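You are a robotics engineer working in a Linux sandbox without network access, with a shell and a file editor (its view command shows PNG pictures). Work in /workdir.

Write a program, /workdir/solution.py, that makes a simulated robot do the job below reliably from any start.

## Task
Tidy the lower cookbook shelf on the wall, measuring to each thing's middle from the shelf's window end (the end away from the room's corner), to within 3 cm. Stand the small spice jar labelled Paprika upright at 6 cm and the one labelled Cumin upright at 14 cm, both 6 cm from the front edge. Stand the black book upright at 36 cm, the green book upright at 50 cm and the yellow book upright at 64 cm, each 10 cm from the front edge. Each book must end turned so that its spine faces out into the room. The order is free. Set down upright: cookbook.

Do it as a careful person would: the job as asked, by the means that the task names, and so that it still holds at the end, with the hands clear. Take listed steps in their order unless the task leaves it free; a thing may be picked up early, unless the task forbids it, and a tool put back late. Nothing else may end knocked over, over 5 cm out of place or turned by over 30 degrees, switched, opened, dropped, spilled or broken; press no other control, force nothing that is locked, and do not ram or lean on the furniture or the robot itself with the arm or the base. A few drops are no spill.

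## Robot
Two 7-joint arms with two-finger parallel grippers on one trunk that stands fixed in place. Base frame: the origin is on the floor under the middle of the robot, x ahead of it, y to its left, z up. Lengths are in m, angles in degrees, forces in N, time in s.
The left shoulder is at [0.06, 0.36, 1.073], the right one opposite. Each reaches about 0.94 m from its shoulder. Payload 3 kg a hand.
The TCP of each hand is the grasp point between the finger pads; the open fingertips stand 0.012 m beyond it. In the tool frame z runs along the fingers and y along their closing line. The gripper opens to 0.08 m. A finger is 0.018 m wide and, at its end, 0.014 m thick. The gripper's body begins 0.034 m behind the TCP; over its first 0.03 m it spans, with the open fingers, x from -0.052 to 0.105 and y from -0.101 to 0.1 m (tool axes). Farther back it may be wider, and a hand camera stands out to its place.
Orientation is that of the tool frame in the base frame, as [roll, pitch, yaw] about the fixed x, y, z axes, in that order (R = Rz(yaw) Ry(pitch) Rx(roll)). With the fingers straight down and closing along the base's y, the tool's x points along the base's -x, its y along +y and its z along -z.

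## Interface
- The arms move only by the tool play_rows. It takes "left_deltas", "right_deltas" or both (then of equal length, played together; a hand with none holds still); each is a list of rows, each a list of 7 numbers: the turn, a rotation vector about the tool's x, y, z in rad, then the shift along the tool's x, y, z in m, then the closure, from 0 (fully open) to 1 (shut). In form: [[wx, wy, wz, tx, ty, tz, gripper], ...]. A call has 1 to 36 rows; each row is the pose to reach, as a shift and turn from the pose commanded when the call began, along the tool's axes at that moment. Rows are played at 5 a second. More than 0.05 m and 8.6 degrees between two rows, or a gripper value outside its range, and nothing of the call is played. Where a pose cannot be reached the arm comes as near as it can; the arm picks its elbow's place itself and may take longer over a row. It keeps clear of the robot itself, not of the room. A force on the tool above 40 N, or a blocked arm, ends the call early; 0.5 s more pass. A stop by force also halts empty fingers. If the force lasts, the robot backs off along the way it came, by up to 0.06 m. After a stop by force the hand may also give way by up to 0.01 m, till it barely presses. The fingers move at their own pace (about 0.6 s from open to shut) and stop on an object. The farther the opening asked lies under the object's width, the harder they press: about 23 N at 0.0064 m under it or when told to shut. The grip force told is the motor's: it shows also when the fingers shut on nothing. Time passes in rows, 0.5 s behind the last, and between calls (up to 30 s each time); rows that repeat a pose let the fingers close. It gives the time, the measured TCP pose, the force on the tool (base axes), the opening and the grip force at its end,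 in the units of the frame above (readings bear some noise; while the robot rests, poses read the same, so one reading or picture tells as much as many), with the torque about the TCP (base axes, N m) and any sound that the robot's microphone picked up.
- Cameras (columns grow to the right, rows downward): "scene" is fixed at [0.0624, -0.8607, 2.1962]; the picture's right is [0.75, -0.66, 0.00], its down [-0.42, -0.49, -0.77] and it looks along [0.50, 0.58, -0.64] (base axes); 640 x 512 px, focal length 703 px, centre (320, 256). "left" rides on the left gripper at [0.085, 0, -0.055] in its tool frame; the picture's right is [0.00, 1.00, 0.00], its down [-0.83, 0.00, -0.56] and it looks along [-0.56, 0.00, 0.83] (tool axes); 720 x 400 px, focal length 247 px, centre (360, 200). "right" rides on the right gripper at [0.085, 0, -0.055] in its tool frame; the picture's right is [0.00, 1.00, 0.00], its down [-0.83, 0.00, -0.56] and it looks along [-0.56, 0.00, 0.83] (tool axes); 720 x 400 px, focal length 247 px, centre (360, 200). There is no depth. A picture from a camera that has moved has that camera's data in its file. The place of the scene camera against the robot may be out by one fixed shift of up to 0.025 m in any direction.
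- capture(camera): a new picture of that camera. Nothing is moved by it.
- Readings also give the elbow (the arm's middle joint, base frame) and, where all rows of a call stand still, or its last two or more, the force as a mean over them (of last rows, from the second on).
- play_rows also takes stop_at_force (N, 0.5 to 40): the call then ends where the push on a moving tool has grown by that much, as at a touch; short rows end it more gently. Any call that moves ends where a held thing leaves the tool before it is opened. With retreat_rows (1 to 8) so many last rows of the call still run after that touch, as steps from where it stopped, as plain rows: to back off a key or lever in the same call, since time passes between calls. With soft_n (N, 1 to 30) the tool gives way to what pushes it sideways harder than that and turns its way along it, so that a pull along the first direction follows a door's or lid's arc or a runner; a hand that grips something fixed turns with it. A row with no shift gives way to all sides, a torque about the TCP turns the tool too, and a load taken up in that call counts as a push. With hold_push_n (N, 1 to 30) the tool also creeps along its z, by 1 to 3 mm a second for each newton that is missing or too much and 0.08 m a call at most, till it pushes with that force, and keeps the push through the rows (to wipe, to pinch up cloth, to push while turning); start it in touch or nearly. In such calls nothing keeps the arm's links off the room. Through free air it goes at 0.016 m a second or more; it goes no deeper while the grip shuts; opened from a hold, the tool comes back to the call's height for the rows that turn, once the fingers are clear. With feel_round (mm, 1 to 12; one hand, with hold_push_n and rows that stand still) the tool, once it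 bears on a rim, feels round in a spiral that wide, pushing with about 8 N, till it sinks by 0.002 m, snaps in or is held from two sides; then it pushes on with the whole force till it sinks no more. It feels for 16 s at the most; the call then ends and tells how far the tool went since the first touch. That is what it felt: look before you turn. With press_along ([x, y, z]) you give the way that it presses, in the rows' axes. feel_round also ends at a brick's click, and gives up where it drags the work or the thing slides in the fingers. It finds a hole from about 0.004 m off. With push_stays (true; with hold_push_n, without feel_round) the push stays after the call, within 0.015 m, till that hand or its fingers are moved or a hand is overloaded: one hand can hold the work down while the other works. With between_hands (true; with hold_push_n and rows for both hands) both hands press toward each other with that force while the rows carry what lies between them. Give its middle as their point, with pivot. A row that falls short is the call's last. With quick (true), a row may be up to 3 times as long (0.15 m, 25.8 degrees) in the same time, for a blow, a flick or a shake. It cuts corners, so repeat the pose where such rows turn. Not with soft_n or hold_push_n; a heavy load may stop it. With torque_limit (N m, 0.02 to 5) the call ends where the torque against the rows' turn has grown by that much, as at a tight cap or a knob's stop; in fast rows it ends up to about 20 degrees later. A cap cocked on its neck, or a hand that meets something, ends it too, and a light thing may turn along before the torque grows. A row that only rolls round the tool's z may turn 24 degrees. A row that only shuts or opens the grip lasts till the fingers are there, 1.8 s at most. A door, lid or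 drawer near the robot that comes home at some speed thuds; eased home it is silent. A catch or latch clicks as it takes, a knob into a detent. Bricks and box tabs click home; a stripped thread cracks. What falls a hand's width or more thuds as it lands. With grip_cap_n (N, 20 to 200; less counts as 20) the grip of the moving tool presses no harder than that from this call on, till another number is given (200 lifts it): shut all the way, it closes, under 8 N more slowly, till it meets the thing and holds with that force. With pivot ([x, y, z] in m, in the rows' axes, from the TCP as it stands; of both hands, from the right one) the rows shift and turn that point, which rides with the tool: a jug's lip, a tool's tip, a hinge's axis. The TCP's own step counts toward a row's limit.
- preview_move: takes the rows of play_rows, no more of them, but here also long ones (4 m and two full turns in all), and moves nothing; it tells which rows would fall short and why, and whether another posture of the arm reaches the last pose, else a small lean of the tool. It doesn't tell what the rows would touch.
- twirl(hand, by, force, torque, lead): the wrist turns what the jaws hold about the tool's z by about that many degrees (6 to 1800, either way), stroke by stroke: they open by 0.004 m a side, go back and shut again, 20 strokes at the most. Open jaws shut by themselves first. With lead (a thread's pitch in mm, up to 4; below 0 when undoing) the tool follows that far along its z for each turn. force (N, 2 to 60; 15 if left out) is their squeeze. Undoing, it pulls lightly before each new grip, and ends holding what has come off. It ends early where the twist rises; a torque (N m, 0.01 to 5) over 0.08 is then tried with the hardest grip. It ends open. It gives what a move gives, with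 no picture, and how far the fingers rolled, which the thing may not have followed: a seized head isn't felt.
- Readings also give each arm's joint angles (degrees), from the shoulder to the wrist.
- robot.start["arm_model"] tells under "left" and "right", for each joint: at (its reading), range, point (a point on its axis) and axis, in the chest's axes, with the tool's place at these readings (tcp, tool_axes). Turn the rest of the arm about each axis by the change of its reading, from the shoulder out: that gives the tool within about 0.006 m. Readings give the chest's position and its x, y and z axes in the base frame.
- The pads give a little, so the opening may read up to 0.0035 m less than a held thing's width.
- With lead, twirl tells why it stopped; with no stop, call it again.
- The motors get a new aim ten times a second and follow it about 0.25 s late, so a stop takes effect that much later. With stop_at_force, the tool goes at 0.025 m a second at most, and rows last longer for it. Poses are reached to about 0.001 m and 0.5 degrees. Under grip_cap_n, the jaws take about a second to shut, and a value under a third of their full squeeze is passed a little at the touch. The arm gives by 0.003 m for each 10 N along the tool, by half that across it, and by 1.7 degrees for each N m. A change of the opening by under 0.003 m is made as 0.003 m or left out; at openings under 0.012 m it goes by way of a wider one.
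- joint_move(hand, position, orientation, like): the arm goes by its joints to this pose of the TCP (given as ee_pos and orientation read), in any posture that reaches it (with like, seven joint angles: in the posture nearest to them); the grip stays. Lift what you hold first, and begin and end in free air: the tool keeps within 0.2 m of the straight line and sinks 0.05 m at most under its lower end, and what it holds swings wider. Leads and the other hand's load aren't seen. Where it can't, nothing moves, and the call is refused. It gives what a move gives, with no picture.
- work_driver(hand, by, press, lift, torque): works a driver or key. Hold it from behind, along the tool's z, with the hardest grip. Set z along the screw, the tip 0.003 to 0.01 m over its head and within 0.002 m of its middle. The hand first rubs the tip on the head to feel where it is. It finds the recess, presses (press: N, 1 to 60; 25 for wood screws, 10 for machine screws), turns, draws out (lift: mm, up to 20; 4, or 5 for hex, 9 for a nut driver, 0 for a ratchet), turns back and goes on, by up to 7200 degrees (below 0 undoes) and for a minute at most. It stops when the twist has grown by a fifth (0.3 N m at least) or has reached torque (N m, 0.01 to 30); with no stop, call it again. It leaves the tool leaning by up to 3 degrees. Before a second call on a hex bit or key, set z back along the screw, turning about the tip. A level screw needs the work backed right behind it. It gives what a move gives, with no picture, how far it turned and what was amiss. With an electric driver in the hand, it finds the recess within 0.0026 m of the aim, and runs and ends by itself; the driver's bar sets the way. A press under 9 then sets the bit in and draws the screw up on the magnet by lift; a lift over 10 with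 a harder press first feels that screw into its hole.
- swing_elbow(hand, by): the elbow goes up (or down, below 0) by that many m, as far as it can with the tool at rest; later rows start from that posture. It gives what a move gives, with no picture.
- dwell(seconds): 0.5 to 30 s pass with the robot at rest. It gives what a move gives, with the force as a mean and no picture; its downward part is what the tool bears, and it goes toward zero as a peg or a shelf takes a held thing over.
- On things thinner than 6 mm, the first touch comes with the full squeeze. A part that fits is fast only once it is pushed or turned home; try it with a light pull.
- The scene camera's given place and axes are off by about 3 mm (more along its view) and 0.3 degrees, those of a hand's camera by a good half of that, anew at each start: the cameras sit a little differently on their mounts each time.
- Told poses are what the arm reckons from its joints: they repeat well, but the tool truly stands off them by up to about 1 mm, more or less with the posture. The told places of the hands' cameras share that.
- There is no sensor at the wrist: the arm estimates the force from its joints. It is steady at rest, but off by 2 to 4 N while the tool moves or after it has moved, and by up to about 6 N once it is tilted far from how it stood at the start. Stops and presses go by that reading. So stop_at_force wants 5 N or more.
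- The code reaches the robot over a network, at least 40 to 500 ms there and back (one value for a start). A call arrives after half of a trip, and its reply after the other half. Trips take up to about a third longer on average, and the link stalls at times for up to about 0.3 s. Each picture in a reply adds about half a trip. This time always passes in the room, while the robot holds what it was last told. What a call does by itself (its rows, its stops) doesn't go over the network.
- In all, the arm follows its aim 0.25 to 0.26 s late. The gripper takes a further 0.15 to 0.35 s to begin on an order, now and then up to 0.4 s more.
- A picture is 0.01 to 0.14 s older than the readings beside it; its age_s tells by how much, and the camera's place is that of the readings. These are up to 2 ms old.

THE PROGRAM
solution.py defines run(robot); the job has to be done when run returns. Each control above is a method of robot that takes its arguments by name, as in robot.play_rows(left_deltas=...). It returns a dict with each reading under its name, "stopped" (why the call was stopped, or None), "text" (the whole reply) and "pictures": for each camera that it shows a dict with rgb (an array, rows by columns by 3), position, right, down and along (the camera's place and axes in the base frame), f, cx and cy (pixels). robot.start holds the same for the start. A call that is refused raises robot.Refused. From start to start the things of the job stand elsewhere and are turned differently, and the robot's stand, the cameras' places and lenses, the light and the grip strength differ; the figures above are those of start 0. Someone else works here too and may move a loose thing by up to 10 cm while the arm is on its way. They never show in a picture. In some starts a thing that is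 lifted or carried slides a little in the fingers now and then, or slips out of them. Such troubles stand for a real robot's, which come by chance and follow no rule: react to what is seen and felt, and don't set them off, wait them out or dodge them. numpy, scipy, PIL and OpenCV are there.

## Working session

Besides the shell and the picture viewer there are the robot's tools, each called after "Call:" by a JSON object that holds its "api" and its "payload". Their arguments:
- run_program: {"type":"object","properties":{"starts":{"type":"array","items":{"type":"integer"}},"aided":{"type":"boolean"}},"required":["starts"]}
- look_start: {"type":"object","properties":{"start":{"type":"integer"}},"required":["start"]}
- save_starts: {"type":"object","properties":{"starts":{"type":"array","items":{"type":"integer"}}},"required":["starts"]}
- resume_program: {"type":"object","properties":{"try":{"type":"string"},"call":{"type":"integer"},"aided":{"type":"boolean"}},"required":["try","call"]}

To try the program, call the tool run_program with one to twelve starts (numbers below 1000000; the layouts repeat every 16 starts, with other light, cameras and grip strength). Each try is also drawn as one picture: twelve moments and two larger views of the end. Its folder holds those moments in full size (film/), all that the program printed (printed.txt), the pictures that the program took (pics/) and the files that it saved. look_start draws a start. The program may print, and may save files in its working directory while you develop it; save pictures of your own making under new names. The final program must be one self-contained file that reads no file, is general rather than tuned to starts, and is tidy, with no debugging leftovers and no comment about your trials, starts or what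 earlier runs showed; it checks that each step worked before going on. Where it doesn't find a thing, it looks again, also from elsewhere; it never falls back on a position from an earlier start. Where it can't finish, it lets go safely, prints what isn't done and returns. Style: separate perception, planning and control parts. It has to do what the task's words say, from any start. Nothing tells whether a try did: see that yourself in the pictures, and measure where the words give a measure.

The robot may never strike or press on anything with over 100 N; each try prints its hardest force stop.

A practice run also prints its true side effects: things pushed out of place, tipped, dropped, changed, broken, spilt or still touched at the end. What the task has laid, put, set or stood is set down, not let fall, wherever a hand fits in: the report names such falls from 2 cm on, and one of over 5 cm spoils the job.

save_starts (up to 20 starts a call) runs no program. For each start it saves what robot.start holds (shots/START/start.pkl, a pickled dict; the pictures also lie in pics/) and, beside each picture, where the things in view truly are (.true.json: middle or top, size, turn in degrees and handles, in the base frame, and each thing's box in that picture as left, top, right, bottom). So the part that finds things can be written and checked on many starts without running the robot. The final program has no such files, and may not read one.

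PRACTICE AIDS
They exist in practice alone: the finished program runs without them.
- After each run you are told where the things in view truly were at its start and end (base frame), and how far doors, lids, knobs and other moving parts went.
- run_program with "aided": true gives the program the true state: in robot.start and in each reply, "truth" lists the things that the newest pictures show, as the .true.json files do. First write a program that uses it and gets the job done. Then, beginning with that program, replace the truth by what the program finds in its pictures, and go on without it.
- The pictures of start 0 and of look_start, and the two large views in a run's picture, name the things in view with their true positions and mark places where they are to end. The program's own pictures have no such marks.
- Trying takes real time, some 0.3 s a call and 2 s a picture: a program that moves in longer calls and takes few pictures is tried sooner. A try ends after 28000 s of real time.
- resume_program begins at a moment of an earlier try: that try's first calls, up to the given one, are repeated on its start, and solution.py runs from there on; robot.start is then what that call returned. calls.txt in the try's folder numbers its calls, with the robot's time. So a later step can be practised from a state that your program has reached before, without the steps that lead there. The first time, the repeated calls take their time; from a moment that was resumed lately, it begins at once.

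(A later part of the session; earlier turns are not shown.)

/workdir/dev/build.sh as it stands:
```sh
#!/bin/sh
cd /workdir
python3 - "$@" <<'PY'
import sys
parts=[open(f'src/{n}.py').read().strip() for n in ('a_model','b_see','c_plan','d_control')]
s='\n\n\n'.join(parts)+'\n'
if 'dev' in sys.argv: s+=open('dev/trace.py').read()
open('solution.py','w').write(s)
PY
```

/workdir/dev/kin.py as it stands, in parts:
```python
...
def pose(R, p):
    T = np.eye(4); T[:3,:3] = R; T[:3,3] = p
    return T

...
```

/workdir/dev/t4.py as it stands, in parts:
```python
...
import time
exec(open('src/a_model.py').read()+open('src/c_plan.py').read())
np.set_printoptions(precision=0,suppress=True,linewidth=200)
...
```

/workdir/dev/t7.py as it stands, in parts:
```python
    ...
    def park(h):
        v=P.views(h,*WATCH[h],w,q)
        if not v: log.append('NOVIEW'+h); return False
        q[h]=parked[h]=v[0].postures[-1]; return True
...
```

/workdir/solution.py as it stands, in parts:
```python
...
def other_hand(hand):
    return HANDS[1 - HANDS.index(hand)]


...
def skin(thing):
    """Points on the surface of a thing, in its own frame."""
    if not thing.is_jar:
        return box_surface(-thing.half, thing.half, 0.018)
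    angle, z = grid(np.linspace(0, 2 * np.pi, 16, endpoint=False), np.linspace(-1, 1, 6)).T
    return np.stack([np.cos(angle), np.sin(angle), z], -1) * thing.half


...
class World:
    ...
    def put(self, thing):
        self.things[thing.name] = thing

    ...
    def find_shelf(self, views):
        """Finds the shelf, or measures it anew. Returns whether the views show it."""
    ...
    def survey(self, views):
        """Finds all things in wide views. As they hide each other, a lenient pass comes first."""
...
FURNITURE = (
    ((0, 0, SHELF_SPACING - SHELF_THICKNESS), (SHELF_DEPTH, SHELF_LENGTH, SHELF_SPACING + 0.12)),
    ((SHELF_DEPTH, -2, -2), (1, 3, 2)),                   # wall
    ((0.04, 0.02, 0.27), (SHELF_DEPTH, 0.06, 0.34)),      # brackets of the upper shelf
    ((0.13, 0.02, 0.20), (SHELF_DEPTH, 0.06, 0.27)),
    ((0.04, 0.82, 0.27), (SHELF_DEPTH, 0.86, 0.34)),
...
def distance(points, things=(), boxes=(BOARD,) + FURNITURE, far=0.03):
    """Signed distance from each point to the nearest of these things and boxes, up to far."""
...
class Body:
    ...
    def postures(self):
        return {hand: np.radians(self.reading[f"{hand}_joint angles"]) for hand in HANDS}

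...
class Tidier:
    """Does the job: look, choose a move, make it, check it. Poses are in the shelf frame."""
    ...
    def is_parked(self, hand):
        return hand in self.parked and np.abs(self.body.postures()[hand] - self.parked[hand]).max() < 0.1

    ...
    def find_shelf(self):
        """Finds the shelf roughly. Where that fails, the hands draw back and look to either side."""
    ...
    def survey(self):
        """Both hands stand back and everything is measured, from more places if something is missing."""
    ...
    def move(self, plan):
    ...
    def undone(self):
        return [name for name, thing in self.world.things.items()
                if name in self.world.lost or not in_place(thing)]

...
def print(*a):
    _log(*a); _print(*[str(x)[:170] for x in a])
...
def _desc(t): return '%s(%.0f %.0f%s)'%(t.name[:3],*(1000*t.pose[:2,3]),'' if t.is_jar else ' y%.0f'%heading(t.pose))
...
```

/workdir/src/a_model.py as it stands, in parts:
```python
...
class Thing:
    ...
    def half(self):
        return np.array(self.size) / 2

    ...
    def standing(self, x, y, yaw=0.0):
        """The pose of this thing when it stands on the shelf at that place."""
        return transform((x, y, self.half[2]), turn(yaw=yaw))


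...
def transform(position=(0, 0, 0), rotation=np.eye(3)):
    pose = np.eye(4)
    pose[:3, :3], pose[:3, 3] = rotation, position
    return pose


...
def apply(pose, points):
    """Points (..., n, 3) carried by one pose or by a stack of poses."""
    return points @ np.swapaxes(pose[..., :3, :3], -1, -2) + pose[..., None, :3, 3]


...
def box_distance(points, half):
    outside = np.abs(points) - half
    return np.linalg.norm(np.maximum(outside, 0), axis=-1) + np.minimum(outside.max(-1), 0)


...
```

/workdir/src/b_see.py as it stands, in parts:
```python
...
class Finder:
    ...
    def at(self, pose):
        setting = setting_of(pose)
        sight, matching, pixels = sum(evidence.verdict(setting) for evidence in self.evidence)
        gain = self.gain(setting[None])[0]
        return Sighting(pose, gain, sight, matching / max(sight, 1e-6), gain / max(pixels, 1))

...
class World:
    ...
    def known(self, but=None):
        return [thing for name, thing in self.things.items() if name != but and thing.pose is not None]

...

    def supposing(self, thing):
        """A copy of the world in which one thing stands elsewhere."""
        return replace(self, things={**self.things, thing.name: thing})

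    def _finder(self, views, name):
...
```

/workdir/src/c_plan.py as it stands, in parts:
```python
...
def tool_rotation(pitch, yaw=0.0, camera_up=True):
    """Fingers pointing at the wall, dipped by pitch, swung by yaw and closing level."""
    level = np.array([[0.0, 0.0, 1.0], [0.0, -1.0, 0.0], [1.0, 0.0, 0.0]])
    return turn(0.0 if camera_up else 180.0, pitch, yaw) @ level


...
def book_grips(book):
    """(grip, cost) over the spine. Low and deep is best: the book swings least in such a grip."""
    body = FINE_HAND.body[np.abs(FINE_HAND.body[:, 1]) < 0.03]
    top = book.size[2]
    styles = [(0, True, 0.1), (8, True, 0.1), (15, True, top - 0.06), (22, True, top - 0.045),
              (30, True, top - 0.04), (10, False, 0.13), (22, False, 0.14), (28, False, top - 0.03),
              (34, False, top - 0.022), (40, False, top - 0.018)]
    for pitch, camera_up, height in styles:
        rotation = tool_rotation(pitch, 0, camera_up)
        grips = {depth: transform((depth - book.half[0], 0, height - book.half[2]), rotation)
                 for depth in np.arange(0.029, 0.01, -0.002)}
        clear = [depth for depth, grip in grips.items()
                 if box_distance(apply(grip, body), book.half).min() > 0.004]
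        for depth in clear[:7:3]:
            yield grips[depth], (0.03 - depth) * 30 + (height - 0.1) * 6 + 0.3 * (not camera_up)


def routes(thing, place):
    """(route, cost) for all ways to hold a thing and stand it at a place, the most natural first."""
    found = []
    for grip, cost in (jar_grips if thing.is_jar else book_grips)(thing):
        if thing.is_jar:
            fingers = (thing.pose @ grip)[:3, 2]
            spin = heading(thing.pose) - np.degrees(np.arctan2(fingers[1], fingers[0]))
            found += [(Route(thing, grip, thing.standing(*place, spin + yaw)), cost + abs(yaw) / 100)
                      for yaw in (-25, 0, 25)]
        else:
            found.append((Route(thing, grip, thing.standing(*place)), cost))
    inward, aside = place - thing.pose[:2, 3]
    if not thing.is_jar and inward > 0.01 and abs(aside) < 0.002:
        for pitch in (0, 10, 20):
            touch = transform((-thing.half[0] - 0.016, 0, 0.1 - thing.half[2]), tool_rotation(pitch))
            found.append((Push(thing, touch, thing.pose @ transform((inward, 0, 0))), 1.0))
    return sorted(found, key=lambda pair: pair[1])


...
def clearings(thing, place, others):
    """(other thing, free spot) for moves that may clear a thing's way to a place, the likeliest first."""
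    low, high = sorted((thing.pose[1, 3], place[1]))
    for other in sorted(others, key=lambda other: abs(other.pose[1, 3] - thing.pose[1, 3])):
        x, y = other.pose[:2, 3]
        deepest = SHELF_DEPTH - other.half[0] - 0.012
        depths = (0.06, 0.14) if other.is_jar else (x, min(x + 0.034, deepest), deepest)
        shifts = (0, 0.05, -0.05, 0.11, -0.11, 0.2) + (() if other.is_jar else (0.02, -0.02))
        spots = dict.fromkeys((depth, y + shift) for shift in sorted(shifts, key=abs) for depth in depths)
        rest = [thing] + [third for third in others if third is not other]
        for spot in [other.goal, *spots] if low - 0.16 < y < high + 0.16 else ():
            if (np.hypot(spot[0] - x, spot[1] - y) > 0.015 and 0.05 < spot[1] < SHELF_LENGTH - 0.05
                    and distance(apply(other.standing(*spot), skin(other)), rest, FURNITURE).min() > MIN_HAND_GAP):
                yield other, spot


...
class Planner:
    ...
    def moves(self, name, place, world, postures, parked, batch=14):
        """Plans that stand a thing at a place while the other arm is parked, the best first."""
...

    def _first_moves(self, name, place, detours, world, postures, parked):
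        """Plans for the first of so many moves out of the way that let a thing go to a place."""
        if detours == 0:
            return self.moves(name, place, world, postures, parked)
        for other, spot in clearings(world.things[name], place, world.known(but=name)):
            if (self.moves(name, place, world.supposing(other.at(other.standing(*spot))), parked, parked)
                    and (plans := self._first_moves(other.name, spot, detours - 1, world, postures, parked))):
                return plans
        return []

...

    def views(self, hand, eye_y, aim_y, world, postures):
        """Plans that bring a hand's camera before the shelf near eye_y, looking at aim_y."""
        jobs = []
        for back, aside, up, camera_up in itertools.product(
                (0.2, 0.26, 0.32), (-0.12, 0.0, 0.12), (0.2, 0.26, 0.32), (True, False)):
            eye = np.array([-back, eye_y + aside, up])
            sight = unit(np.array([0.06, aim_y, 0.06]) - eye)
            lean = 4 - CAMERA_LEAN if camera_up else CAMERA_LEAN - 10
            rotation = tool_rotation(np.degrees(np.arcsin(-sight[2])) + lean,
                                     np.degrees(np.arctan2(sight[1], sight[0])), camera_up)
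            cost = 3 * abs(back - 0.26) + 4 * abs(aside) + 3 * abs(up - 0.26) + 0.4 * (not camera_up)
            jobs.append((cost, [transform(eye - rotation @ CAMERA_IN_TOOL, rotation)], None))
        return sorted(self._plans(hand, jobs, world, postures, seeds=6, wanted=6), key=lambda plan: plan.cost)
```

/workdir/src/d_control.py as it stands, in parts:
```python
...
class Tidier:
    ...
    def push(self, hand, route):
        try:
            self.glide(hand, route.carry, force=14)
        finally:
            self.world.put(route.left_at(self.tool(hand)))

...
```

```bash
cd /workdir; python3 - <<'E'
import re
p='src/c_plan.py'; s=open(p).read()
s=s.replace('''                 for depth in np.arange(0.029, 0.01, -0.002)}
        clear = [depth for depth, grip in grips.items()
                 if box_distance(apply(grip, body), book.half).min() > 0.004]
        for depth in clear[:7:3]:
            yield grips[depth], (0.03 - depth) * 30 + (height - 0.1) * 6 + 0.3 * (not camera_up)
''','''                 for depth in np.arange(0.029, 0.004, -0.002)}
        clear = [depth for depth, grip in grips.items()
                 if box_distance(apply(grip, body), book.half).min() > 0.004]
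        for depth in clear[::3]:
            cost = (0.03 - depth) * 30 + 2.0 * (depth < 0.01) + (height - 0.1) * 6 + 0.3 * (not camera_up)
            yield grips[depth], cost
''')
s=s.replace('''        for pitch in (0, 10, 20):
            touch = transform((-thing.half[0] - 0.016, 0, 0.1 - thing.half[2]), tool_rotation(pitch))
''','''        for pitch in (0, 12, 22):
            touch = transform((-thing.half[0] - 0.013, 0, 0.07 - thing.half[2]), tool_rotation(pitch))
''')
s=s.replace('''        depths = (0.06, 0.14) if other.is_jar else (x, min(x + 0.034, deepest), deepest)
''','''        depths = (0.06, 0.14) if other.is_jar else np.minimum(x + np.array([0, 0.018, 0.036, 1]), deepest)
''')
old=s[s.index('    def _first_moves('):s.index('    def views(')]
new='''    def _possible(self, chain, world, parked):
        """Whether a chain of moves, each a (name, place), can be made one after the other."""
        for name, place in chain:
            if not self.moves(name, place, world, parked, parked):
                return False
            world = world.supposing(name, place)
        return True

    def _first_moves(self, chain, detours, world, postures, parked):
        """Plans for the first of so many moves out of the way that make a chain of moves possible."""
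        name, place = chain[0]
        if detours == 0:
            return self.moves(name, place, world, postures, parked)
        for detour in clearings(world.things[name], place, world.known(but=name)):
            if (self._possible(chain, world.supposing(*detour), parked)
                    and (plans := self._first_moves([detour] + chain, detours - 1, world, postures, parked))):
                return plans
        return []

    def next_moves(self, names, world, postures, parked):
        """(name, plans) for the first of these things that can be brought nearer to its place, or None."""
        for name, detours in itertools.product(names, range(3)):
            if plans := self._first_moves([(name, world.things[name].goal)], detours, world, postures, parked):
                return name, plans
        return None

'''
s=s.replace(old,new)
s=s.replace('''    """(other thing, free spot) for moves''','''    """(name, free spot) for moves of other things''').replace('''of other things that may clear a thing's way to a place, the likeliest first."""''','''of others that may clear a thing's way to a place, the likeliest first."""''')
s=s.replace("                yield other, spot\n","                yield other.name, spot\n")
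open(p,'w').write(s)
p='src/b_see.py'; s=open(p).read()
s=s.replace('''    def supposing(self, thing):
        """A copy of the world in which one thing stands elsewhere."""
        return replace(self, things={**self.things, thing.name: thing})
''','''    def supposing(self, name, place):
        """A copy of the world in which one thing stands at another place."""
        thing = self.things[name]
        return replace(self, things={**self.things, name: thing.at(thing.standing(*place))})
''')
open(p,'w').write(s)
E
grep -n "free spot" src/c_plan.py; (OMP_NUM_THREADS=1 timeout 560 python3 dev/t7.py 16,22 & OMP_NUM_THREADS=1 timeout 560 python3 dev/t7.py 62,68; wait)
```

```text
339:    """(name, free spot) for moves of others that may clear a thing's way to a place, the likeliest first."""
62 14 ok  gre blaR0.9 yelL>2.5 greL1.5 yelL0.7 14s 
16 0 ok  bla yelL>2.2 greL>2.1 blaL1.7 yelL*1.5 greL3.6 yelL0.9 41s 
22 6 ok  gre yelR>1.4 greR1.0 yelL1.4 11s 
68 4 ok  bla yelL>2.1 greL>2.1 blaL0.9 yelL*1.4 greL3.6 yelL0.7 42s 
```

```bash
cd /workdir; (OMP_NUM_THREADS=1 nohup python3 dev/t7.py "range(80,200)" > /tmp/t7_a.txt 2>&1 &) 
cat > dev/harness.py <<'E'


# dev only: scripted pushes and shallow grips, then the ordinary job
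def _scripted(s):
    s.survey()
    def do(name,place,pick):
        global routes
        orig=routes
        routes=lambda thing,place:[(r,c) for r,c in orig(thing,place) if pick(r)]
        try:
            for _ in range(3):
                plans=s.planner.moves(name,np.array(place),s.world,s.body.postures(),s.parked)
                if not plans: print('no plan',name); return
                if s.is_parked(other_hand(plans[0].hand)): break
                s.park(other_hand(plans[0].hand))
            s.move(plans[0])
        except Trouble as t:
            print('TROUBLE',t); s.survey()
        finally: routes=orig
    T=s.world.things
    do('yellow book',(0.123,T['yellow book'].pose[1,3]),lambda r:isinstance(r,Push))
    do('green book',(0.133,T['green book'].pose[1,3]),lambda r:isinstance(r,Push))
    s.survey()
    shallow=lambda r:not isinstance(r,Push) and r.grip[0,3]+r.thing.half[0]<0.006
    do('black book',T['black book'].goal,shallow)
    do('green book',T['green book'].goal,shallow)
_work=Tidier.work
def _work2(s):
    s.find_shelf(); _scripted(s); s.find_shelf=lambda:None; _work(s)
Tidier.work=_work2
E
dev/build.sh dev; cat dev/harness.py >> solution.py; python3 -c "import solution"
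```

```text
(no output)
```

Call:
{"api": "run_program", "payload": {"starts": [0,6], "aided": true}}

```text
start 0: the program ran to its end; ended at 297 s after 162 calls; force stops 0; side effects: none; picture: runs/014_start0/film.png
truly, at the start (base frame, m): paprika jar middle [0.673, -0.189, 1.209], turned -150.0 degrees; lower cookbook shelf top [0.74, -0.01, 1.16], turned 90.0 degrees; cumin jar middle [0.657, -0.11, 1.209], turned -140.0 degrees; cookbook middle [0.715, 0.153, 1.26], turned -90.0 degrees; cookbook middle [0.71, 0.239, 1.265], turned -90.0 degrees; cookbook middle [0.72, 0.329, 1.27], turned -90.0 degrees; cookbook middle [0.729, 0.297, 1.531], turned -88.0 degrees; cumin jar flip lid middle [0.656, -0.109, 1.261], turned to -0.0 degrees (shut 0.0, open 125.0); paprika jar flip lid middle [0.673, -0.188, 1.261], turned to -0.0 degrees (shut 0.0, open 125.0); woven basket middle [0.714, -0.26, 1.57], turned -90.0 degrees
truly, at the end (base frame, m): paprika jar middle [0.685, -0.387, 1.209], turned 178.0 degrees; cumin jar middle [0.691, -0.307, 1.209], turned -162.0 degrees; cookbook middle [0.733, -0.087, 1.26], turned -90.0 degrees; cookbook middle [0.733, 0.053, 1.265], turned -90.0 degrees; cookbook middle [0.731, 0.193, 1.27], turned -90.0 degrees; cumin jar flip lid middle [0.691, -0.306, 1.261], turned to -0.0 degrees (shut 0.0, open 125.0); woven basket middle [0.714, -0.26, 1.57], turned -90.0 degrees; paprika jar flip lid middle [0.686, -0.386, 1.261], turned to -0.0 degrees (shut 0.0, open 125.0); cookbook middle [0.729, 0.297, 1.531], turned -88.0 degrees
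truly, parts that move: cumin jar flip lid turns from 0 (shut) to 125 (open) degrees: -0 at the start, -0 to -0 on the way, -0 at the end; paprika jar flip lid turns from 0 (shut) to 125 (open) degrees: -0 at the start, -0 to -0 on the way, -0 at the end; waffle iron lid turns from 0 (shut) to 100 (open) degrees: -0 at the start, -0 to -0 on the way, -0 at the end
SURVEY pap(42 262) cum(24 338) bla(84 601 y-0) gre(78 686 y0) yel(88 777 y0)
MOVE yel left c2.7 p12 y0 up z0.070 d-0.013 ASIDE [0.123 0.777]
no plan green book
SURVEY pap(40 261) cum(25 337) bla(84 600 y0) gre(79 687 y0) yel(123 777 y0)
no plan black book
no plan green book
SURVEY pap(39 261) cum(25 337) bla(84 601 y0) gre(79 687 y0) yel(123 777 y0)
MOVE pap right c1.3 p22 y30 up z0.069 d0.020 
MOVE cum right c0.7 p12 y0 up z0.065 d0.019 
MOVE bla left c0.4 p-0 y0 up z0.100 d0.023 
MOVE gre left c0.9 p-0 y0 up z0.100 d0.029 
MOVE yel left c0.6 p8 y0 up z0.100 d0.025 
SURVEY pap(55 64) cum(57 142) bla(103 363 y0) gre(98 501 y1) yel(96 641 y1)
Done: both jars and all three books stand in their places.
END cpu 37 real 613

start 6: the program ran to its end; ended at 280 s after 164 calls; force stops 0; side effects: none; picture: runs/014_start6/film.png
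truly, at the start (base frame, m): paprika jar middle [0.593, -0.227, 1.209], turned -148.0 degrees; lower cookbook shelf top [0.64, -0.01, 1.16], turned 90.0 degrees; cumin jar middle [0.595, -0.089, 1.209], turned 47.0 degrees; cookbook middle [0.615, 0.153, 1.26], turned -90.0 degrees; cookbook middle [0.61, 0.239, 1.265], turned -90.0 degrees; cookbook middle [0.62, 0.329, 1.27], turned -90.0 degrees; cookbook middle [0.629, 0.297, 1.531], turned -88.0 degrees; cumin jar flip lid middle [0.596, -0.09, 1.261], turned to -0.0 degrees (shut 0.0, open 125.0); paprika jar flip lid middle [0.593, -0.226, 1.261], turned to -0.0 degrees (shut 0.0, open 125.0)
truly, at the end (base frame, m): paprika jar middle [0.593, -0.389, 1.209], turned -158.0 degrees; cumin jar middle [0.595, -0.31, 1.209], turned 22.0 degrees; cookbook middle [0.628, -0.092, 1.26], turned -90.0 degrees; cookbook middle [0.631, 0.05, 1.265], turned -90.0 degrees; cookbook middle [0.632, 0.189, 1.27], turned -91.0 degrees; cumin jar flip lid middle [0.596, -0.311, 1.261], turned to -0.0 degrees (shut 0.0, open 125.0); woven basket middle [0.614, -0.26, 1.57], turned -90.0 degrees; cookbook middle [0.629, 0.297, 1.531], turned -88.0 degrees; paprika jar flip lid middle [0.593, -0.388, 1.261], turned to -0.0 degrees (shut 0.0, open 125.0)
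truly, parts that move: cumin jar flip lid turns from 0 (shut) to 125 (open) degrees: -0 at the start, -0 to -0 on the way, -0 at the end; paprika jar flip lid turns from 0 (shut) to 125 (open) degrees: -0 at the start, -0 to -0 on the way, -0 at the end; waffle iron lid turns from 0 (shut) to 100 (open) degrees: -0 at the start, -0 to -0 on the way, -0 at the end
SURVEY pap(63 223) cum(64 360) bla(89 606 y0) gre(82 692 y1) yel(89 783 y1)
MOVE yel right c1.8 p12 y1 up z0.070 d-0.013 ASIDE [0.123 0.784]
TROUBLE stopped in row 4 (right hand): the force on the tool changed by as much as was asked; the commanded pose now lies on the row's line, as far along as the tool got
SURVEY pap(63 223) cum(64 360) bla(89 606 y0) gre(81 692 y1) yel(103 785 y1)
no plan green book
SURVEY pap(63 223) cum(64 360) bla(89 606 y0) gre(82 692 y2) yel(103 785 y1)
no plan black book
no plan green book
SURVEY pap(63 224) cum(64 360) bla(89 606 y0) gre(82 692 y2) yel(103 785 y1)
MOVE pap right c1.1 p22 y-15 up z0.069 d0.019 
MOVE cum left c0.6 p12 y0 up z0.065 d0.019 
MOVE bla left c0.6 p-0 y0 up z0.100 d0.023 
MOVE gre right c0.4 p-0 y2 up z0.100 d0.029 
MOVE yel right c1.1 p-0 y1 up z0.100 d0.023 
SURVEY pap(62 61) cum(64 139) bla(102 360 y-0) gre(100 501 y2) yel(102 642 y1)
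Done: both jars and all three books stand in their places.
END cpu 47 real 541
```

```bash
cd /workdir; for r in 0 6; do grep -n -A24 "^MOVE yel.*ASIDE" runs/014_start$r/trace.txt | cut -c1-230; echo; done; cat /tmp/t7_a.txt | cut -c1-150
```

```text
8:MOVE yel left c2.7 p12 y0 up z0.070 d-0.013 ASIDE [0.123 0.777]
9-   7 play_ left t20 (-0.428 0.556 0.124) F [-1.6, 0.5, -0.1] w 0.08 0.1 [50, -41, 23, 126, -24, 105, -68] 
10-   8 play_ left t22 (-0.403 0.534 0.171) F [-2.5, -0.8, -1.4] w 0.08 0.0 [58, -42, 26, 134, -54, 96, -94] 
11-   9 play_ left t24 (-0.226 0.516 0.195) F [-1.1, -0.1, -2.3] w 0.08 0.0 [51, -37, 8, 138, -88, 66, -88] 
12-   10 play_ left t28 (-0.066 0.781 0.080) F [-1.2, 0.0, -2.4] w 0.08 0.1 [40, -37, -38, 140, -132, 17, -67] 
13-   11 pic left
14-   12 pic right
15-      align True yel(87 775 y0)
16-   13 play_ left t31 (-0.066 0.781 0.082) F [-1.3, 0.7, -4.1] w 0.0 17.1 [40, -37, -38, 140, -131, 17, -67] 
17-      preview every row is in reach
18-   14 play_ left t33 (-0.066 0.779 0.081) F [-0.2, 1.7, -2.8] w 0.0 16.9 [41, -38, -38, 141, -131, 18, -68] 
19-   15 pic left
20-   16 pic right
21-      align True yel(87 776 y0)
22-   17 play_ left t37 (-0.013 0.780 0.070) F [-1.4, 1.0, -1.2] w 0.0 16.5 [52, -29, -48, 132, -139, 17, -59] 
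23-   18 pic left
24-   19 play_ left t40 (0.022 0.782 0.070) F [-4.0, 2.1, -0.6] w 0.0 17.4 [58, -22, -54, 125, -141, 14, -54] 
25-   20 play_ left t44 (-0.044 0.781 0.084) F [-0.2, 1.6, -0.8] w 0.0 17.0 [44, -34, -41, 136, -132, 16, -66] 
26-   21 pic left yel(0.121 0.779 0.110 y0 t0)
27-   22 pic right
28-      align True yel(117 776 y-0)
29-no plan green book
30-   23 play_ left t48 (-0.167 0.639 0.203) F [0.5, 0.9, -3.8] w 0.0 16.7 [46, -50, -15, 146, -123, 35, -63] 
31-   24 play_ left t50 (-0.209 0.604 0.172) F [-0.1, -0.9, -1.4] w 0.0 16.6 [43, -52, -3, 151, -100, 42, -79] 
32-   25 pic left

8:MOVE yel right c1.8 p12 y1 up z0.070 d-0.013 ASIDE [0.123 0.784]
9-   7 play_ right t17 (-0.230 0.344 0.104) F [-2.2, -0.9, -1.2] w 0.08 0.0 [42, -36, 14, 126, -18, 92, -18] 
10-   8 play_ right t19 (-0.174 0.440 -0.041) F [-2.9, -2.5, -0.6] w 0.08 0.1 [44, -1, 22, 115, -34, 98, -38] 
11-   9 play_ right t21 (-0.093 0.573 -0.069) F [-2.6, -0.6, 0.4] w 0.08 0.1 [49, 23, 23, 95, -60, 97, -60] 
12-   10 play_ right t23 (-0.059 0.780 0.083) F [0.0, -0.4, -1.4] w 0.08 0.1 [58, 35, 20, 67, -92, 75, -82] 
13-   11 pic left
14-   12 pic right
15-      align True yel(86 781 y1)
16-   13 play_ right t26 (-0.059 0.780 0.083) F [-0.1, -0.5, -1.1] w 0.0 31.4 [58, 35, 20, 68, -92, 74, -82] 
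17-      preview every row is in reach
18-   14 play_ right t27 (-0.062 0.778 0.082) F [-0.3, 0.8, -0.8] w 0.0 31.4 [58, 34, 20, 68, -92, 75, -82] 
19-   15 pic left
20-   16 pic right
21-      align True yel(85 781 y1)
22-   17 play_ right t30 (-0.009 0.779 0.070) F [-0.4, 0.1, 0.5] w 0.0 31.7 [56, 40, 19, 62, -92, 70, -84] 
23-   18 pic right
24-   19 play_ right t32 (0.002 0.780 0.070) F [-0.8, -1.1, 0.1] w 0.0 31.7 [55, 41, 18, 60, -92, 69, -85] stopped in row 4 (right hand): the force on the tool changed by as much as was asked; the commanded pose now lies on the ro
25-TROUBLE stopped in row 4 (right hand): the force on the tool changed by as much as was asked; the commanded pose now lies on the row's line, as far along as the tool got
26-   20 play_ right t35 (-0.052 0.779 0.082) F [0.5, -1.4, 0.0] w 0.0 31.4 [58, 35, 19, 67, -91, 73, -83] 
27-   21 play_ right t41 (-0.218 0.295 -0.348) F [-4.9, -0.7, -0.3] w 0.0 31.5 [37, 24, 19, 138, -42, 77, -37] 
28-   22 play_ right t45 (-0.255 0.240 -0.242) F [-2.1, -0.8, 1.5] w 0.0 31.6 [25, -10, 13, 154, -1, 73, -22] 
29-   23 play_ right t49 (-0.165 0.140 0.265) F [0.7, 0.7, 0.8] w 0.0 31.9 [12, -54, -4, 123, 7, 76, -16] 
30-   24 pic left yel(0.102 0.781 0.110 y0 t0)
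31-   25 pic right
32-SURVEY pap(63 223) cum(64 360) bla(89 606 y0) gre(81 692 y1) yel(103 785 y1)

80 0 ok  yel yelR1.6 3s 
81 1 ok  pap papR0.9 cumR0.5 blaR0.5 greL1.9 yelL1.5 15s 
82 2 ok  yel greR0.4 yelL1.8 8s 
83 3 ok  gre greL0.6 yelL1.1 5s 
84 4 ok  gre greR0.4 yelL1.3 7s 
85 5 ok  gre greL2.0 yelL2.8 5s 
86 6 ok  yel yelR0.4 3s 
87 7 ok  bla blaR0.3 greL1.9 yelL0.7 9s 
88 8 ok  cum cumR0.8 blaR0.4 greL1.9 yelL1.5 13s 
89 9 ok  bla blaL0.4 yelL1.7 5s 
90 10 ok  gre yelL*1.1 greR3.3 yelL1.0 11s 
91 11 ok  cum cumL0.4 greL2.1 yelL1.4 6s 
92 12 ok  bla greL>3.4 blaL7.6 yelL*1.7 greL3.7 yelL1.6 18s 
93 13 ok  yel yelR0.9 3s 
94 14 ok  cum papR1.2 cumR0.6 blaR0.5 greR0.5 yelL1.5 12s 
95 15 ok  bla blaR0.4 greR0.5 yelL1.3 9s 
96 0 ok  gre greR0.3 yelL1.7 6s 
97 1 ok  pap papR0.8 cumR0.5 blaR0.5 greL1.9 yelL1.6 14s 
98 2 ok  yel cumR0.9 blaR0.4 greR0.6 yelL2.1 13s 
99 3 ok  yel yelR0.5 5s 
100 4 ok  gre greL0.9 yelL1.4 6s 
101 5 ok  cum cumR1.1 blaR0.7 greL3.0 yelL2.6 9s 
102 6 ok  bla blaR0.3 greR0.5 yelR0.7 6s 
103 7 ok  bla greL>2.9 blaL2.3 yelL*0.7 greL2.9 yelL1.1 13s 
104 8 ok  gre none yelL>4.5 greL7.5 yelL0.7 64s 
105 9 BAD gre cumR1.7 blaL0.6 none none 52s pap(60 60) cum(72 500) bla(85 603 y0) gre(134 726 y0) yel(90 779 y0)
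106 10 ok  bla greR>1.3 blaR0.7 yelL*1.5 greR1.7 yelL1.5 23s 
107 11 ok  pap papR0.6 cumL1.9 blaL0.9 greL0.8 yelL0.7 18s 
108 12 ok  pap papR1.1 cumR1.5 blaR0.7 greL2.3 yelL1.7 20s 
109 13 ok  bla blaL0.3 greR0.6 yelR0.6 9s 
110 14 ok  bla blaR0.3 greR0.5 yelL1.1 8s 
111 15 ok  bla greR>1.3 blaR0.7 greR1.7 yelL1.3 13s 
112 0 ok  pap papR1.2 cumR0.4 blaR0.5 greR0.5 yelL1.6 13s 
113 1 ok  cum cumR1.9 blaR0.5 greL1.3 yelL0.9 16s 
114 2 ok  pap papR1.3 cumR0.9 blaR0.4 greR0.5 yelL1.1 13s 
115 3 BAD gre none none 37s pap(60 60) cum(60 140) bla(100 360 y0) gre(134 739 y0) yel(90 779 y0)
116 4 ok  pap papR1.1 cumR1.2 blaR0.5 greR0.5 yelL1.3 15s 
117 5 ok  pap papR0.8 cumL1.6 blaR1.2 greL3.2 yelL2.6 27s 
118 6 ok  yel cumL0.6 blaR0.5 greR1.5 yelR0.2 11s 
119 7 ok  yel blaR0.6 yelL>4.6 greL1.4 yelL0.5 13s 
120 8 ok  cum cumR0.6 blaR0.4 greL1.9 yelL1.5 12s 
121 9 ok  cum cumR1.1 blaL0.8 greL2.1 yelL1.7 12s 
122 10 ok  yel yelR1.4 3s 
123 11 ok  pap papL1.2 cumL1.1 blaR0.6 greL1.9 yelL1.4 20s 
124 12 ok  gre greL0.7 yelL1.7 6s 
125 13 ok  bla blaL0.3 greR0.6 yelR0.6 9s 
126 14 ok  pap papR0.9 cumR0.8 blaR0.5 greR0.5 yelL1.5 12s 
127 15 ok  bla blaR4.7 greR0.5 yelL1.7 9s 
128 0 ok  gre greR0.4 yelL1.3 8s 
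129 1 ok  bla blaR0.3 greL1.9 yelL1.5 12s 
130 2 ok  gre yelL>1.9 greL1.4 yelL0.6 9s 
131 3 ok  bla blaL0.3 greR0.7 yelL1.2 12s 
132 4 ok  pap papR1.3 yelL1.6 7s 
133 5 ok  bla greL*5.2 blaR1.2 greL3.4 yelL2.1 16s 
134 6 ok  gre greR0.3 yelR0.7 4s 
135 7 ok  bla blaR0.3 greL1.9 yelL0.7 9s 
136 8 ok  yel yelL1.5 4s 
```

```bash
cd /workdir; for r in 0 6; do grep -A32 "^MOVE yel" runs/014_start$r/trace.txt | tail -32 | grep play_ | cut -c1-130; echo; done; sed -n 19,20p runs/014_start6/calls.txt | cut -c1-600; ls runs/014_start6 runs/014_start6/pics | head -30
```

```text
   129 play_ left t249 (-0.048 0.627 0.064) F [-1.8, -0.9, -1.0] w 0.0499 0.0 [72, -33, -47, 138, -132, 35, -68] 
   130 play_ left t251 (-0.045 0.782 0.115) F [-1.0, -2.1, -4.9] w 0.0499 0.1 [58, -45, -49, 138, -129, 27, -79] 
   133 play_ left t254 (-0.045 0.782 0.115) F [-1.3, -2.3, -4.6] w 0.062 0.1 [58, -45, -49, 138, -129, 27, -79] 
   134 play_ left t257 (0.003 0.780 0.109) F [-1.1, -0.7, -2.6] w 0.062 0.2 [67, -39, -58, 130, -133, 26, -75] 
   137 play_ left t261 (0.059 0.780 0.099) F [-3.2, 0.3, -1.8] w 0.062 0.2 [81, -33, -71, 120, -138, 23, -70] 
   139 play_ left t264 (0.059 0.780 0.099) F [-3.1, 0.6, -1.8] w 0.0359 23.0 [81, -33, -71, 120, -139, 24, -69] 
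   140 play_ left t265 (0.061 0.780 0.111) F [-2.5, 1.3, -9.5] w 0.0359 22.7 [80, -32, -70, 118, -135, 21, -71] 
   141 play_ left t268 (0.054 0.722 0.113) F [0.0, 1.5, -7.1] w 0.0359 22.7 [81, -29, -66, 120, -132, 28, -70] 
   144 play_ left t274 (0.048 0.645 0.112) F [0.2, 2.5, -9.2] w 0.0359 22.8 [87, -23, -64, 120, -125, 32, -69] 
   147 play_ left t276 (0.038 0.644 0.100) F [3.1, -0.8, 1.0] w 0.0359 22.8 [85, -24, -62, 122, -127, 34, -67] 
   148 play_ left t279 (0.038 0.644 0.100) F [0.5, 0.0, -2.5] w 0.0519 0.0 [85, -24, -62, 122, -127, 34, -67] 
   149 play_ left t283 (-0.045 0.645 0.110) F [-0.3, -0.2, -3.2] w 0.0519 0.1 [73, -38, -45, 137, -122, 43, -75] 
   152 play_ left t289 (-0.154 0.678 -0.091) F [-1.8, 0.6, -2.4] w 0.0519 0.1 [76, -28, -39, 146, -69, 74, -68] 
   153 play_ left t292 (-0.220 0.669 -0.060) F [-1.2, 0.2, -0.8] w 0.0519 0.1 [75, -31, -35, 138, -38, 87, -38] 
   154 play_ left t296 (-0.165 0.689 0.265) F [-1.1, -1.1, -2.0] w 0.0519 0.0 [60, -43, -24, 112, -27, 73, 17] 

   131 play_ right t242 (-0.082 0.723 0.088) F [-0.1, -1.4, 0.3] w 0.0499 0.2 [46, 19, 28, 96, -110, 69, -71] 
   132 play_ right t244 (-0.040 0.782 0.101) F [-0.5, -1.0, -0.3] w 0.0499 0.1 [53, 38, 27, 67, -109, 78, -78] 
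   135 play_ right t246 (-0.040 0.782 0.100) F [-0.2, -0.5, -1.4] w 0.0621 0.1 [53, 38, 27, 67, -109, 78, -78] 
   136 play_ right t247 (-0.013 0.780 0.100) F [1.0, -0.8, -0.2] w 0.0621 0.0 [52, 40, 26, 64, -109, 75, -80] 
   139 play_ right t251 (0.042 0.781 0.100) F [1.3, -1.9, -0.6] w 0.0621 0.1 [51, 47, 24, 52, -110, 70, -84] 
   141 play_ right t252 (0.042 0.781 0.100) F [0.1, -2.3, 0.4] w 0.0362 41.1 [51, 47, 24, 52, -110, 70, -84] 
   142 play_ right t254 (0.042 0.782 0.109) F [0.1, -1.3, -7.8] w 0.036 40.8 [51, 48, 25, 50, -109, 69, -86] 
   143 play_ right t257 (0.046 0.711 0.114) F [-0.2, 0.0, -4.0] w 0.036 40.7 [44, 30, 22, 76, -109, 67, -74] 
   146 play_ right t261 (0.049 0.639 0.113) F [-0.3, -0.5, -5.0] w 0.036 40.4 [39, 18, 21, 92, -107, 63, -69] 
   149 play_ right t263 (0.040 0.639 0.101) F [3.8, 1.1, 2.4] w 0.036 40.9 [40, 18, 21, 94, -108, 65, -67] 
   150 play_ right t266 (0.040 0.640 0.101) F [0.0, -1.4, -0.5] w 0.052 0.0 [40, 18, 21, 94, -108, 65, -67] 
   151 play_ right t270 (-0.040 0.639 0.098) F [0.2, -2.3, -0.4] w 0.052 0.1 [43, 10, 24, 104, -104, 70, -65] 
   154 play_ right t273 (-0.220 0.556 -0.019) F [-1.2, -1.2, -0.2] w 0.052 0.0 [47, -10, 29, 129, -61, 65, -48] 
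   155 play_ right t276 (-0.187 0.406 0.071) F [-0.4, 0.6, 0.2] w 0.052 0.1 [42, -34, 15, 134, -28, 68, -27] 
   156 play_ right t279 (-0.166 0.143 0.267) F [0.9, 0.7, 0.3] w 0.052 0.0 [30, -56, -10, 122, -7, 77, -4] 

19 30.6 s capture
20 32.3 s play_rows
runs/014_start6:
calls.txt
film
film.png
log.json
pics
printed.txt
solution.py
trace.txt

runs/014_start6/pics:
000_left.json
000_left.png
000_right.json
000_right.png
000_scene.json
000_scene.png
006_left.json
006_left.png
007_right.json
007_right.png
014_left.json
014_left.png
015_right.json
015_right.png
019_left.json
019_left.png
020_right.json
020_right.png
023_right.json
```

```bash
cd /workdir; sed -i 's/self.glide(hand, route.carry, force=14)/self.glide(hand, route.carry, force=22)/' src/d_control.py
python3 - <<'E'
p='/workdir/dev/harness.py'; s=open(p).read()
a=s.index("    do('yellow book'"); b=s.index("_work=")
s=s[:a]+'''    shallow=lambda r:not isinstance(r,Push) and r.grip[0,3]+r.thing.half[0]<0.006
    do('yellow book',(0.123,T['yellow book'].pose[1,3]),lambda r:isinstance(r,Push))
    do('black book',(0.1,0.5),shallow)
    do('green book',(0.133,T['green book'].pose[1,3]),lambda r:isinstance(r,Push))
    do('green book',(0.1,0.64),shallow)
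    s.survey()
    do('yellow book',(0.1,0.77),shallow)
'''+s[b:]
open(p,'w').write(s)
E
dev/build.sh dev; cat dev/harness.py >> solution.py; python3 -c "import solution"
```

```text
(no output)
```

Call:
{"api": "run_program", "payload": {"starts": [6,3], "aided": true}}

```text
start 6: the program ran to its end; ended at 369 s after 243 calls; force stops 0; side effects: none; picture: runs/015_start6/film.png
truly, at the start (base frame, m): paprika jar middle [0.593, -0.227, 1.209], turned -148.0 degrees; lower cookbook shelf top [0.64, -0.01, 1.16], turned 90.0 degrees; cumin jar middle [0.595, -0.089, 1.209], turned 47.0 degrees; cookbook middle [0.615, 0.153, 1.26], turned -90.0 degrees; cookbook middle [0.61, 0.239, 1.265], turned -90.0 degrees; cookbook middle [0.62, 0.329, 1.27], turned -90.0 degrees; cookbook middle [0.629, 0.297, 1.531], turned -88.0 degrees; cumin jar flip lid middle [0.596, -0.09, 1.261], turned to -0.0 degrees (shut 0.0, open 125.0); paprika jar flip lid middle [0.593, -0.226, 1.261], turned to -0.0 degrees (shut 0.0, open 125.0)
truly, at the end (base frame, m): paprika jar middle [0.594, -0.39, 1.209], turned -157.0 degrees; cumin jar middle [0.594, -0.312, 1.209], turned 20.0 degrees; cookbook middle [0.629, -0.09, 1.26], turned -90.0 degrees; cookbook middle [0.63, 0.049, 1.265], turned -90.0 degrees; cookbook middle [0.631, 0.189, 1.27], turned -90.0 degrees; cumin jar flip lid middle [0.595, -0.313, 1.261], turned to -0.0 degrees (shut 0.0, open 125.0); woven basket middle [0.614, -0.26, 1.57], turned -90.0 degrees; cookbook middle [0.629, 0.297, 1.531], turned -88.0 degrees; paprika jar flip lid middle [0.593, -0.389, 1.261], turned to -0.0 degrees (shut 0.0, open 125.0)
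truly, parts that move: cumin jar flip lid turns from 0 (shut) to 125 (open) degrees: -0 at the start, -0 to -0 on the way, -0 at the end; paprika jar flip lid turns from 0 (shut) to 125 (open) degrees: -0 at the start, -0 to -0 on the way, -0 at the end; water filter tap turns from 0 (shut) to 45 (open) degrees: 0 at the start, 0 to 0 on the way, 0 at the end; waffle iron lid turns from 0 (shut) to 100 (open) degrees: -0 at the start, -0 to -0 on the way, -0 at the end
SURVEY pap(63 223) cum(64 360) bla(89 606 y0) gre(82 693 y2) yel(89 783 y1)
MOVE yel right c1.8 p12 y1 up z0.070 d-0.013 ASIDE [0.123 0.784]
MOVE bla right c2.9 p-0 y0 up z0.100 d0.005 ASIDE [0.1 0.5]
MOVE gre right c1.1 p-0 y2 up z0.070 d-0.013 ASIDE [0.133 0.694]
MOVE gre right c2.8 p-0 y2 up z0.100 d0.005 ASIDE [0.1  0.64]
SURVEY pap(63 223) cum(64 361) bla(102 501 y-0) gre(105 643 y1) yel(125 786 y1)
MOVE yel left c4.0 p40 y1 down z0.202 d0.005 ASIDE [0.1  0.77]
SURVEY pap(63 224) cum(64 361) bla(102 501 y-0) gre(105 643 y1) yel(98 773 y0)
MOVE pap right c1.0 p22 y-15 up z0.069 d0.019 
MOVE cum left c0.6 p12 y0 up z0.065 d0.019 
MOVE bla left c0.2 p-0 y-0 up z0.100 d0.029 
MOVE gre right c0.4 p-0 y1 up z0.100 d0.029 
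MOVE yel right c0.6 p-0 y0 up z0.100 d0.029 
SURVEY pap(62 60) cum(63 136) bla(102 361 y0) gre(100 500 y1) yel(101 642 y2)
Done: both jars and all three books stand in their places.
END cpu 55 real 736

start 3: the program ran to its end; ended at 494 s after 251 calls; force stops 0; side effects: none; picture: runs/015_start3/film.png
truly, at the start (base frame, m): paprika jar middle [0.653, -0.198, 1.209], turned 15.0 degrees; lower cookbook shelf top [0.69, -0.01, 1.16], turned 90.0 degrees; cumin jar middle [0.638, -0.043, 1.209], turned -180.0 degrees; cookbook middle [0.665, 0.153, 1.26], turned -90.0 degrees; cookbook middle [0.66, 0.239, 1.265], turned -90.0 degrees; cookbook middle [0.67, 0.329, 1.27], turned -90.0 degrees; paprika jar flip lid middle [0.653, -0.199, 1.261], turned to -0.0 degrees (shut 0.0, open 125.0); cumin jar flip lid middle [0.638, -0.042, 1.261], turned to -0.0 degrees (shut 0.0, open 125.0); cookbook middle [0.679, 0.297, 1.531], turned -88.0 degrees
truly, at the end (base frame, m): paprika jar middle [0.64, -0.389, 1.209], turned 4.0 degrees; cumin jar middle [0.642, -0.311, 1.209], turned 140.0 degrees; cookbook middle [0.68, -0.091, 1.26], turned -91.0 degrees; cookbook middle [0.687, 0.05, 1.265], turned -90.0 degrees; cookbook middle [0.681, 0.188, 1.27], turned -91.0 degrees; cumin jar flip lid middle [0.642, -0.31, 1.261], turned to -0.0 degrees (shut 0.0, open 125.0); woven basket middle [0.664, -0.26, 1.57], turned -90.0 degrees; cookbook middle [0.679, 0.297, 1.531], turned -88.0 degrees; paprika jar flip lid middle [0.641, -0.39, 1.261], turned to -0.0 degrees (shut 0.0, open 125.0)
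truly, parts that move: paprika jar flip lid turns from 0 (shut) to 125 (open) degrees: -0 at the start, -0 to -0 on the way, -0 at the end; cumin jar flip lid turns from 0 (shut) to 125 (open) degrees: -0 at the start, -0 to -0 on the way, -0 at the end; waffle iron lid turns from 0 (shut) to 100 (open) degrees: -0 at the start, -0 to -0 on the way, -0 at the end
SURVEY pap(72 251) cum(55 409) bla(82 606 y-0) gre(75 691 y1) yel(83 780 y0)
MOVE yel right c2.3 p-0 y0 up z0.070 d-0.013 ASIDE [0.123 0.78 ]
MOVE bla right c2.9 p-0 y-0 up z0.100 d0.005 ASIDE [0.1 0.5]
MOVE gre right c1.1 p-0 y1 up z0.070 d-0.013 ASIDE [0.133 0.691]
MOVE gre right c2.8 p-0 y1 up z0.100 d0.005 ASIDE [0.1  0.64]
SURVEY pap(73 252) cum(55 409) bla(101 503 y-1) gre(102 643 y0) yel(119 782 y0)
MOVE yel left c3.8 p40 y0 down z0.202 d0.005 ASIDE [0.1  0.77]
SURVEY pap(73 251) cum(55 409) bla(101 503 y-1) gre(102 643 y0) yel(95 770 y0)
MOVE pap right c0.8 p22 y-15 up z0.069 d0.019 
MOVE cum left c0.9 p12 y15 up z0.065 d0.019 
MOVE bla left c0.2 p-0 y-1 up z0.100 d0.029 
MOVE gre right c0.5 p-0 y0 up z0.100 d0.029 
MOVE yel left c1.3 p8 y0 up z0.100 d0.019 
SURVEY pap(62 59) cum(61 139) bla(101 363 y0) gre(102 502 y0) yel(94 639 y1)
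Done: both jars and all three books stand in their places.
END cpu 58 real 911
```

```bash
cd /workdir; grep -c . /tmp/t7_a.txt; grep -E "BAD|Error|Traceback" /tmp/t7_a.txt | cut -c1-170; pgrep -af t7.py; grep -n "force=22" src/d_control.py; ls runs | tail -5
```

```text
120
105 9 BAD gre cumR1.7 blaL0.6 none none 52s pap(60 60) cum(72 500) bla(85 603 y0) gre(134 726 y0) yel(90 779 y0)
115 3 BAD gre none none 37s pap(60 60) cum(60 140) bla(100 360 y0) gre(134 739 y0) yel(90 779 y0)
175 15 BAD gre none none 63s pap(60 60) cum(60 140) bla(100 360 y0) gre(109 704 y-12) yel(90 779 y0)
224:            self.glide(hand, route.carry, force=22)
013_start115
014_start0
014_start6
015_start3
015_start6
```

```bash
cd /workdir; cat > dev/harness2.py <<'E'


# dev only: the belief about a thing is falsified before its move, as if it had been moved since
_rng=None; _hit=set(); _skip=[0]
def _falsify(w,name):
    T=w.things[name]
    for _ in range(500):
        a=_rng.uniform(0,6.283); d=_rng.uniform(.025,.1); x,y=T.pose[:2,3]+d*np.array([np.cos(a),np.sin(a)])
        N=T.at(T.standing(x,y)); pts=apply(N.pose,skin(N))
        if x<(0.025 if T.is_jar else .07) or not .03<y<.8 or pts[:,0].max()>.21: continue
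        if distance(pts,w.known(but=name),FURNITURE).min()<.028: continue
        print('FALSIFY',_desc(T),'->',_desc(N),'skip',_skip[0]); w.put(N); return
_adv=Tidier.advance
def _adv2(s):
    global _rng
    if _rng is None: _rng=np.random.default_rng(int(abs(s.body.robot.start['left_joint angles'][0])*10))
    name=s.undone()[0]
    if name not in _hit:
        _hit.add(name); _skip[0]=int(_rng.integers(2))
        victim=name if _rng.random()<.75 else s.undone()[min(1,len(s.undone())-1)]
        _falsify(s.world,victim)
    _adv(s)
Tidier.advance=_adv2
_aim=Tidier.aim
def _aim2(s,hand,route):
    if _skip[0]:
        _skip[0]-=1; return route
    return _aim(s,hand,route)
Tidier.aim=_aim2
E
dev/build.sh dev; cat dev/harness2.py >> solution.py; python3 -c "import solution"
```

```text
(no output)
```

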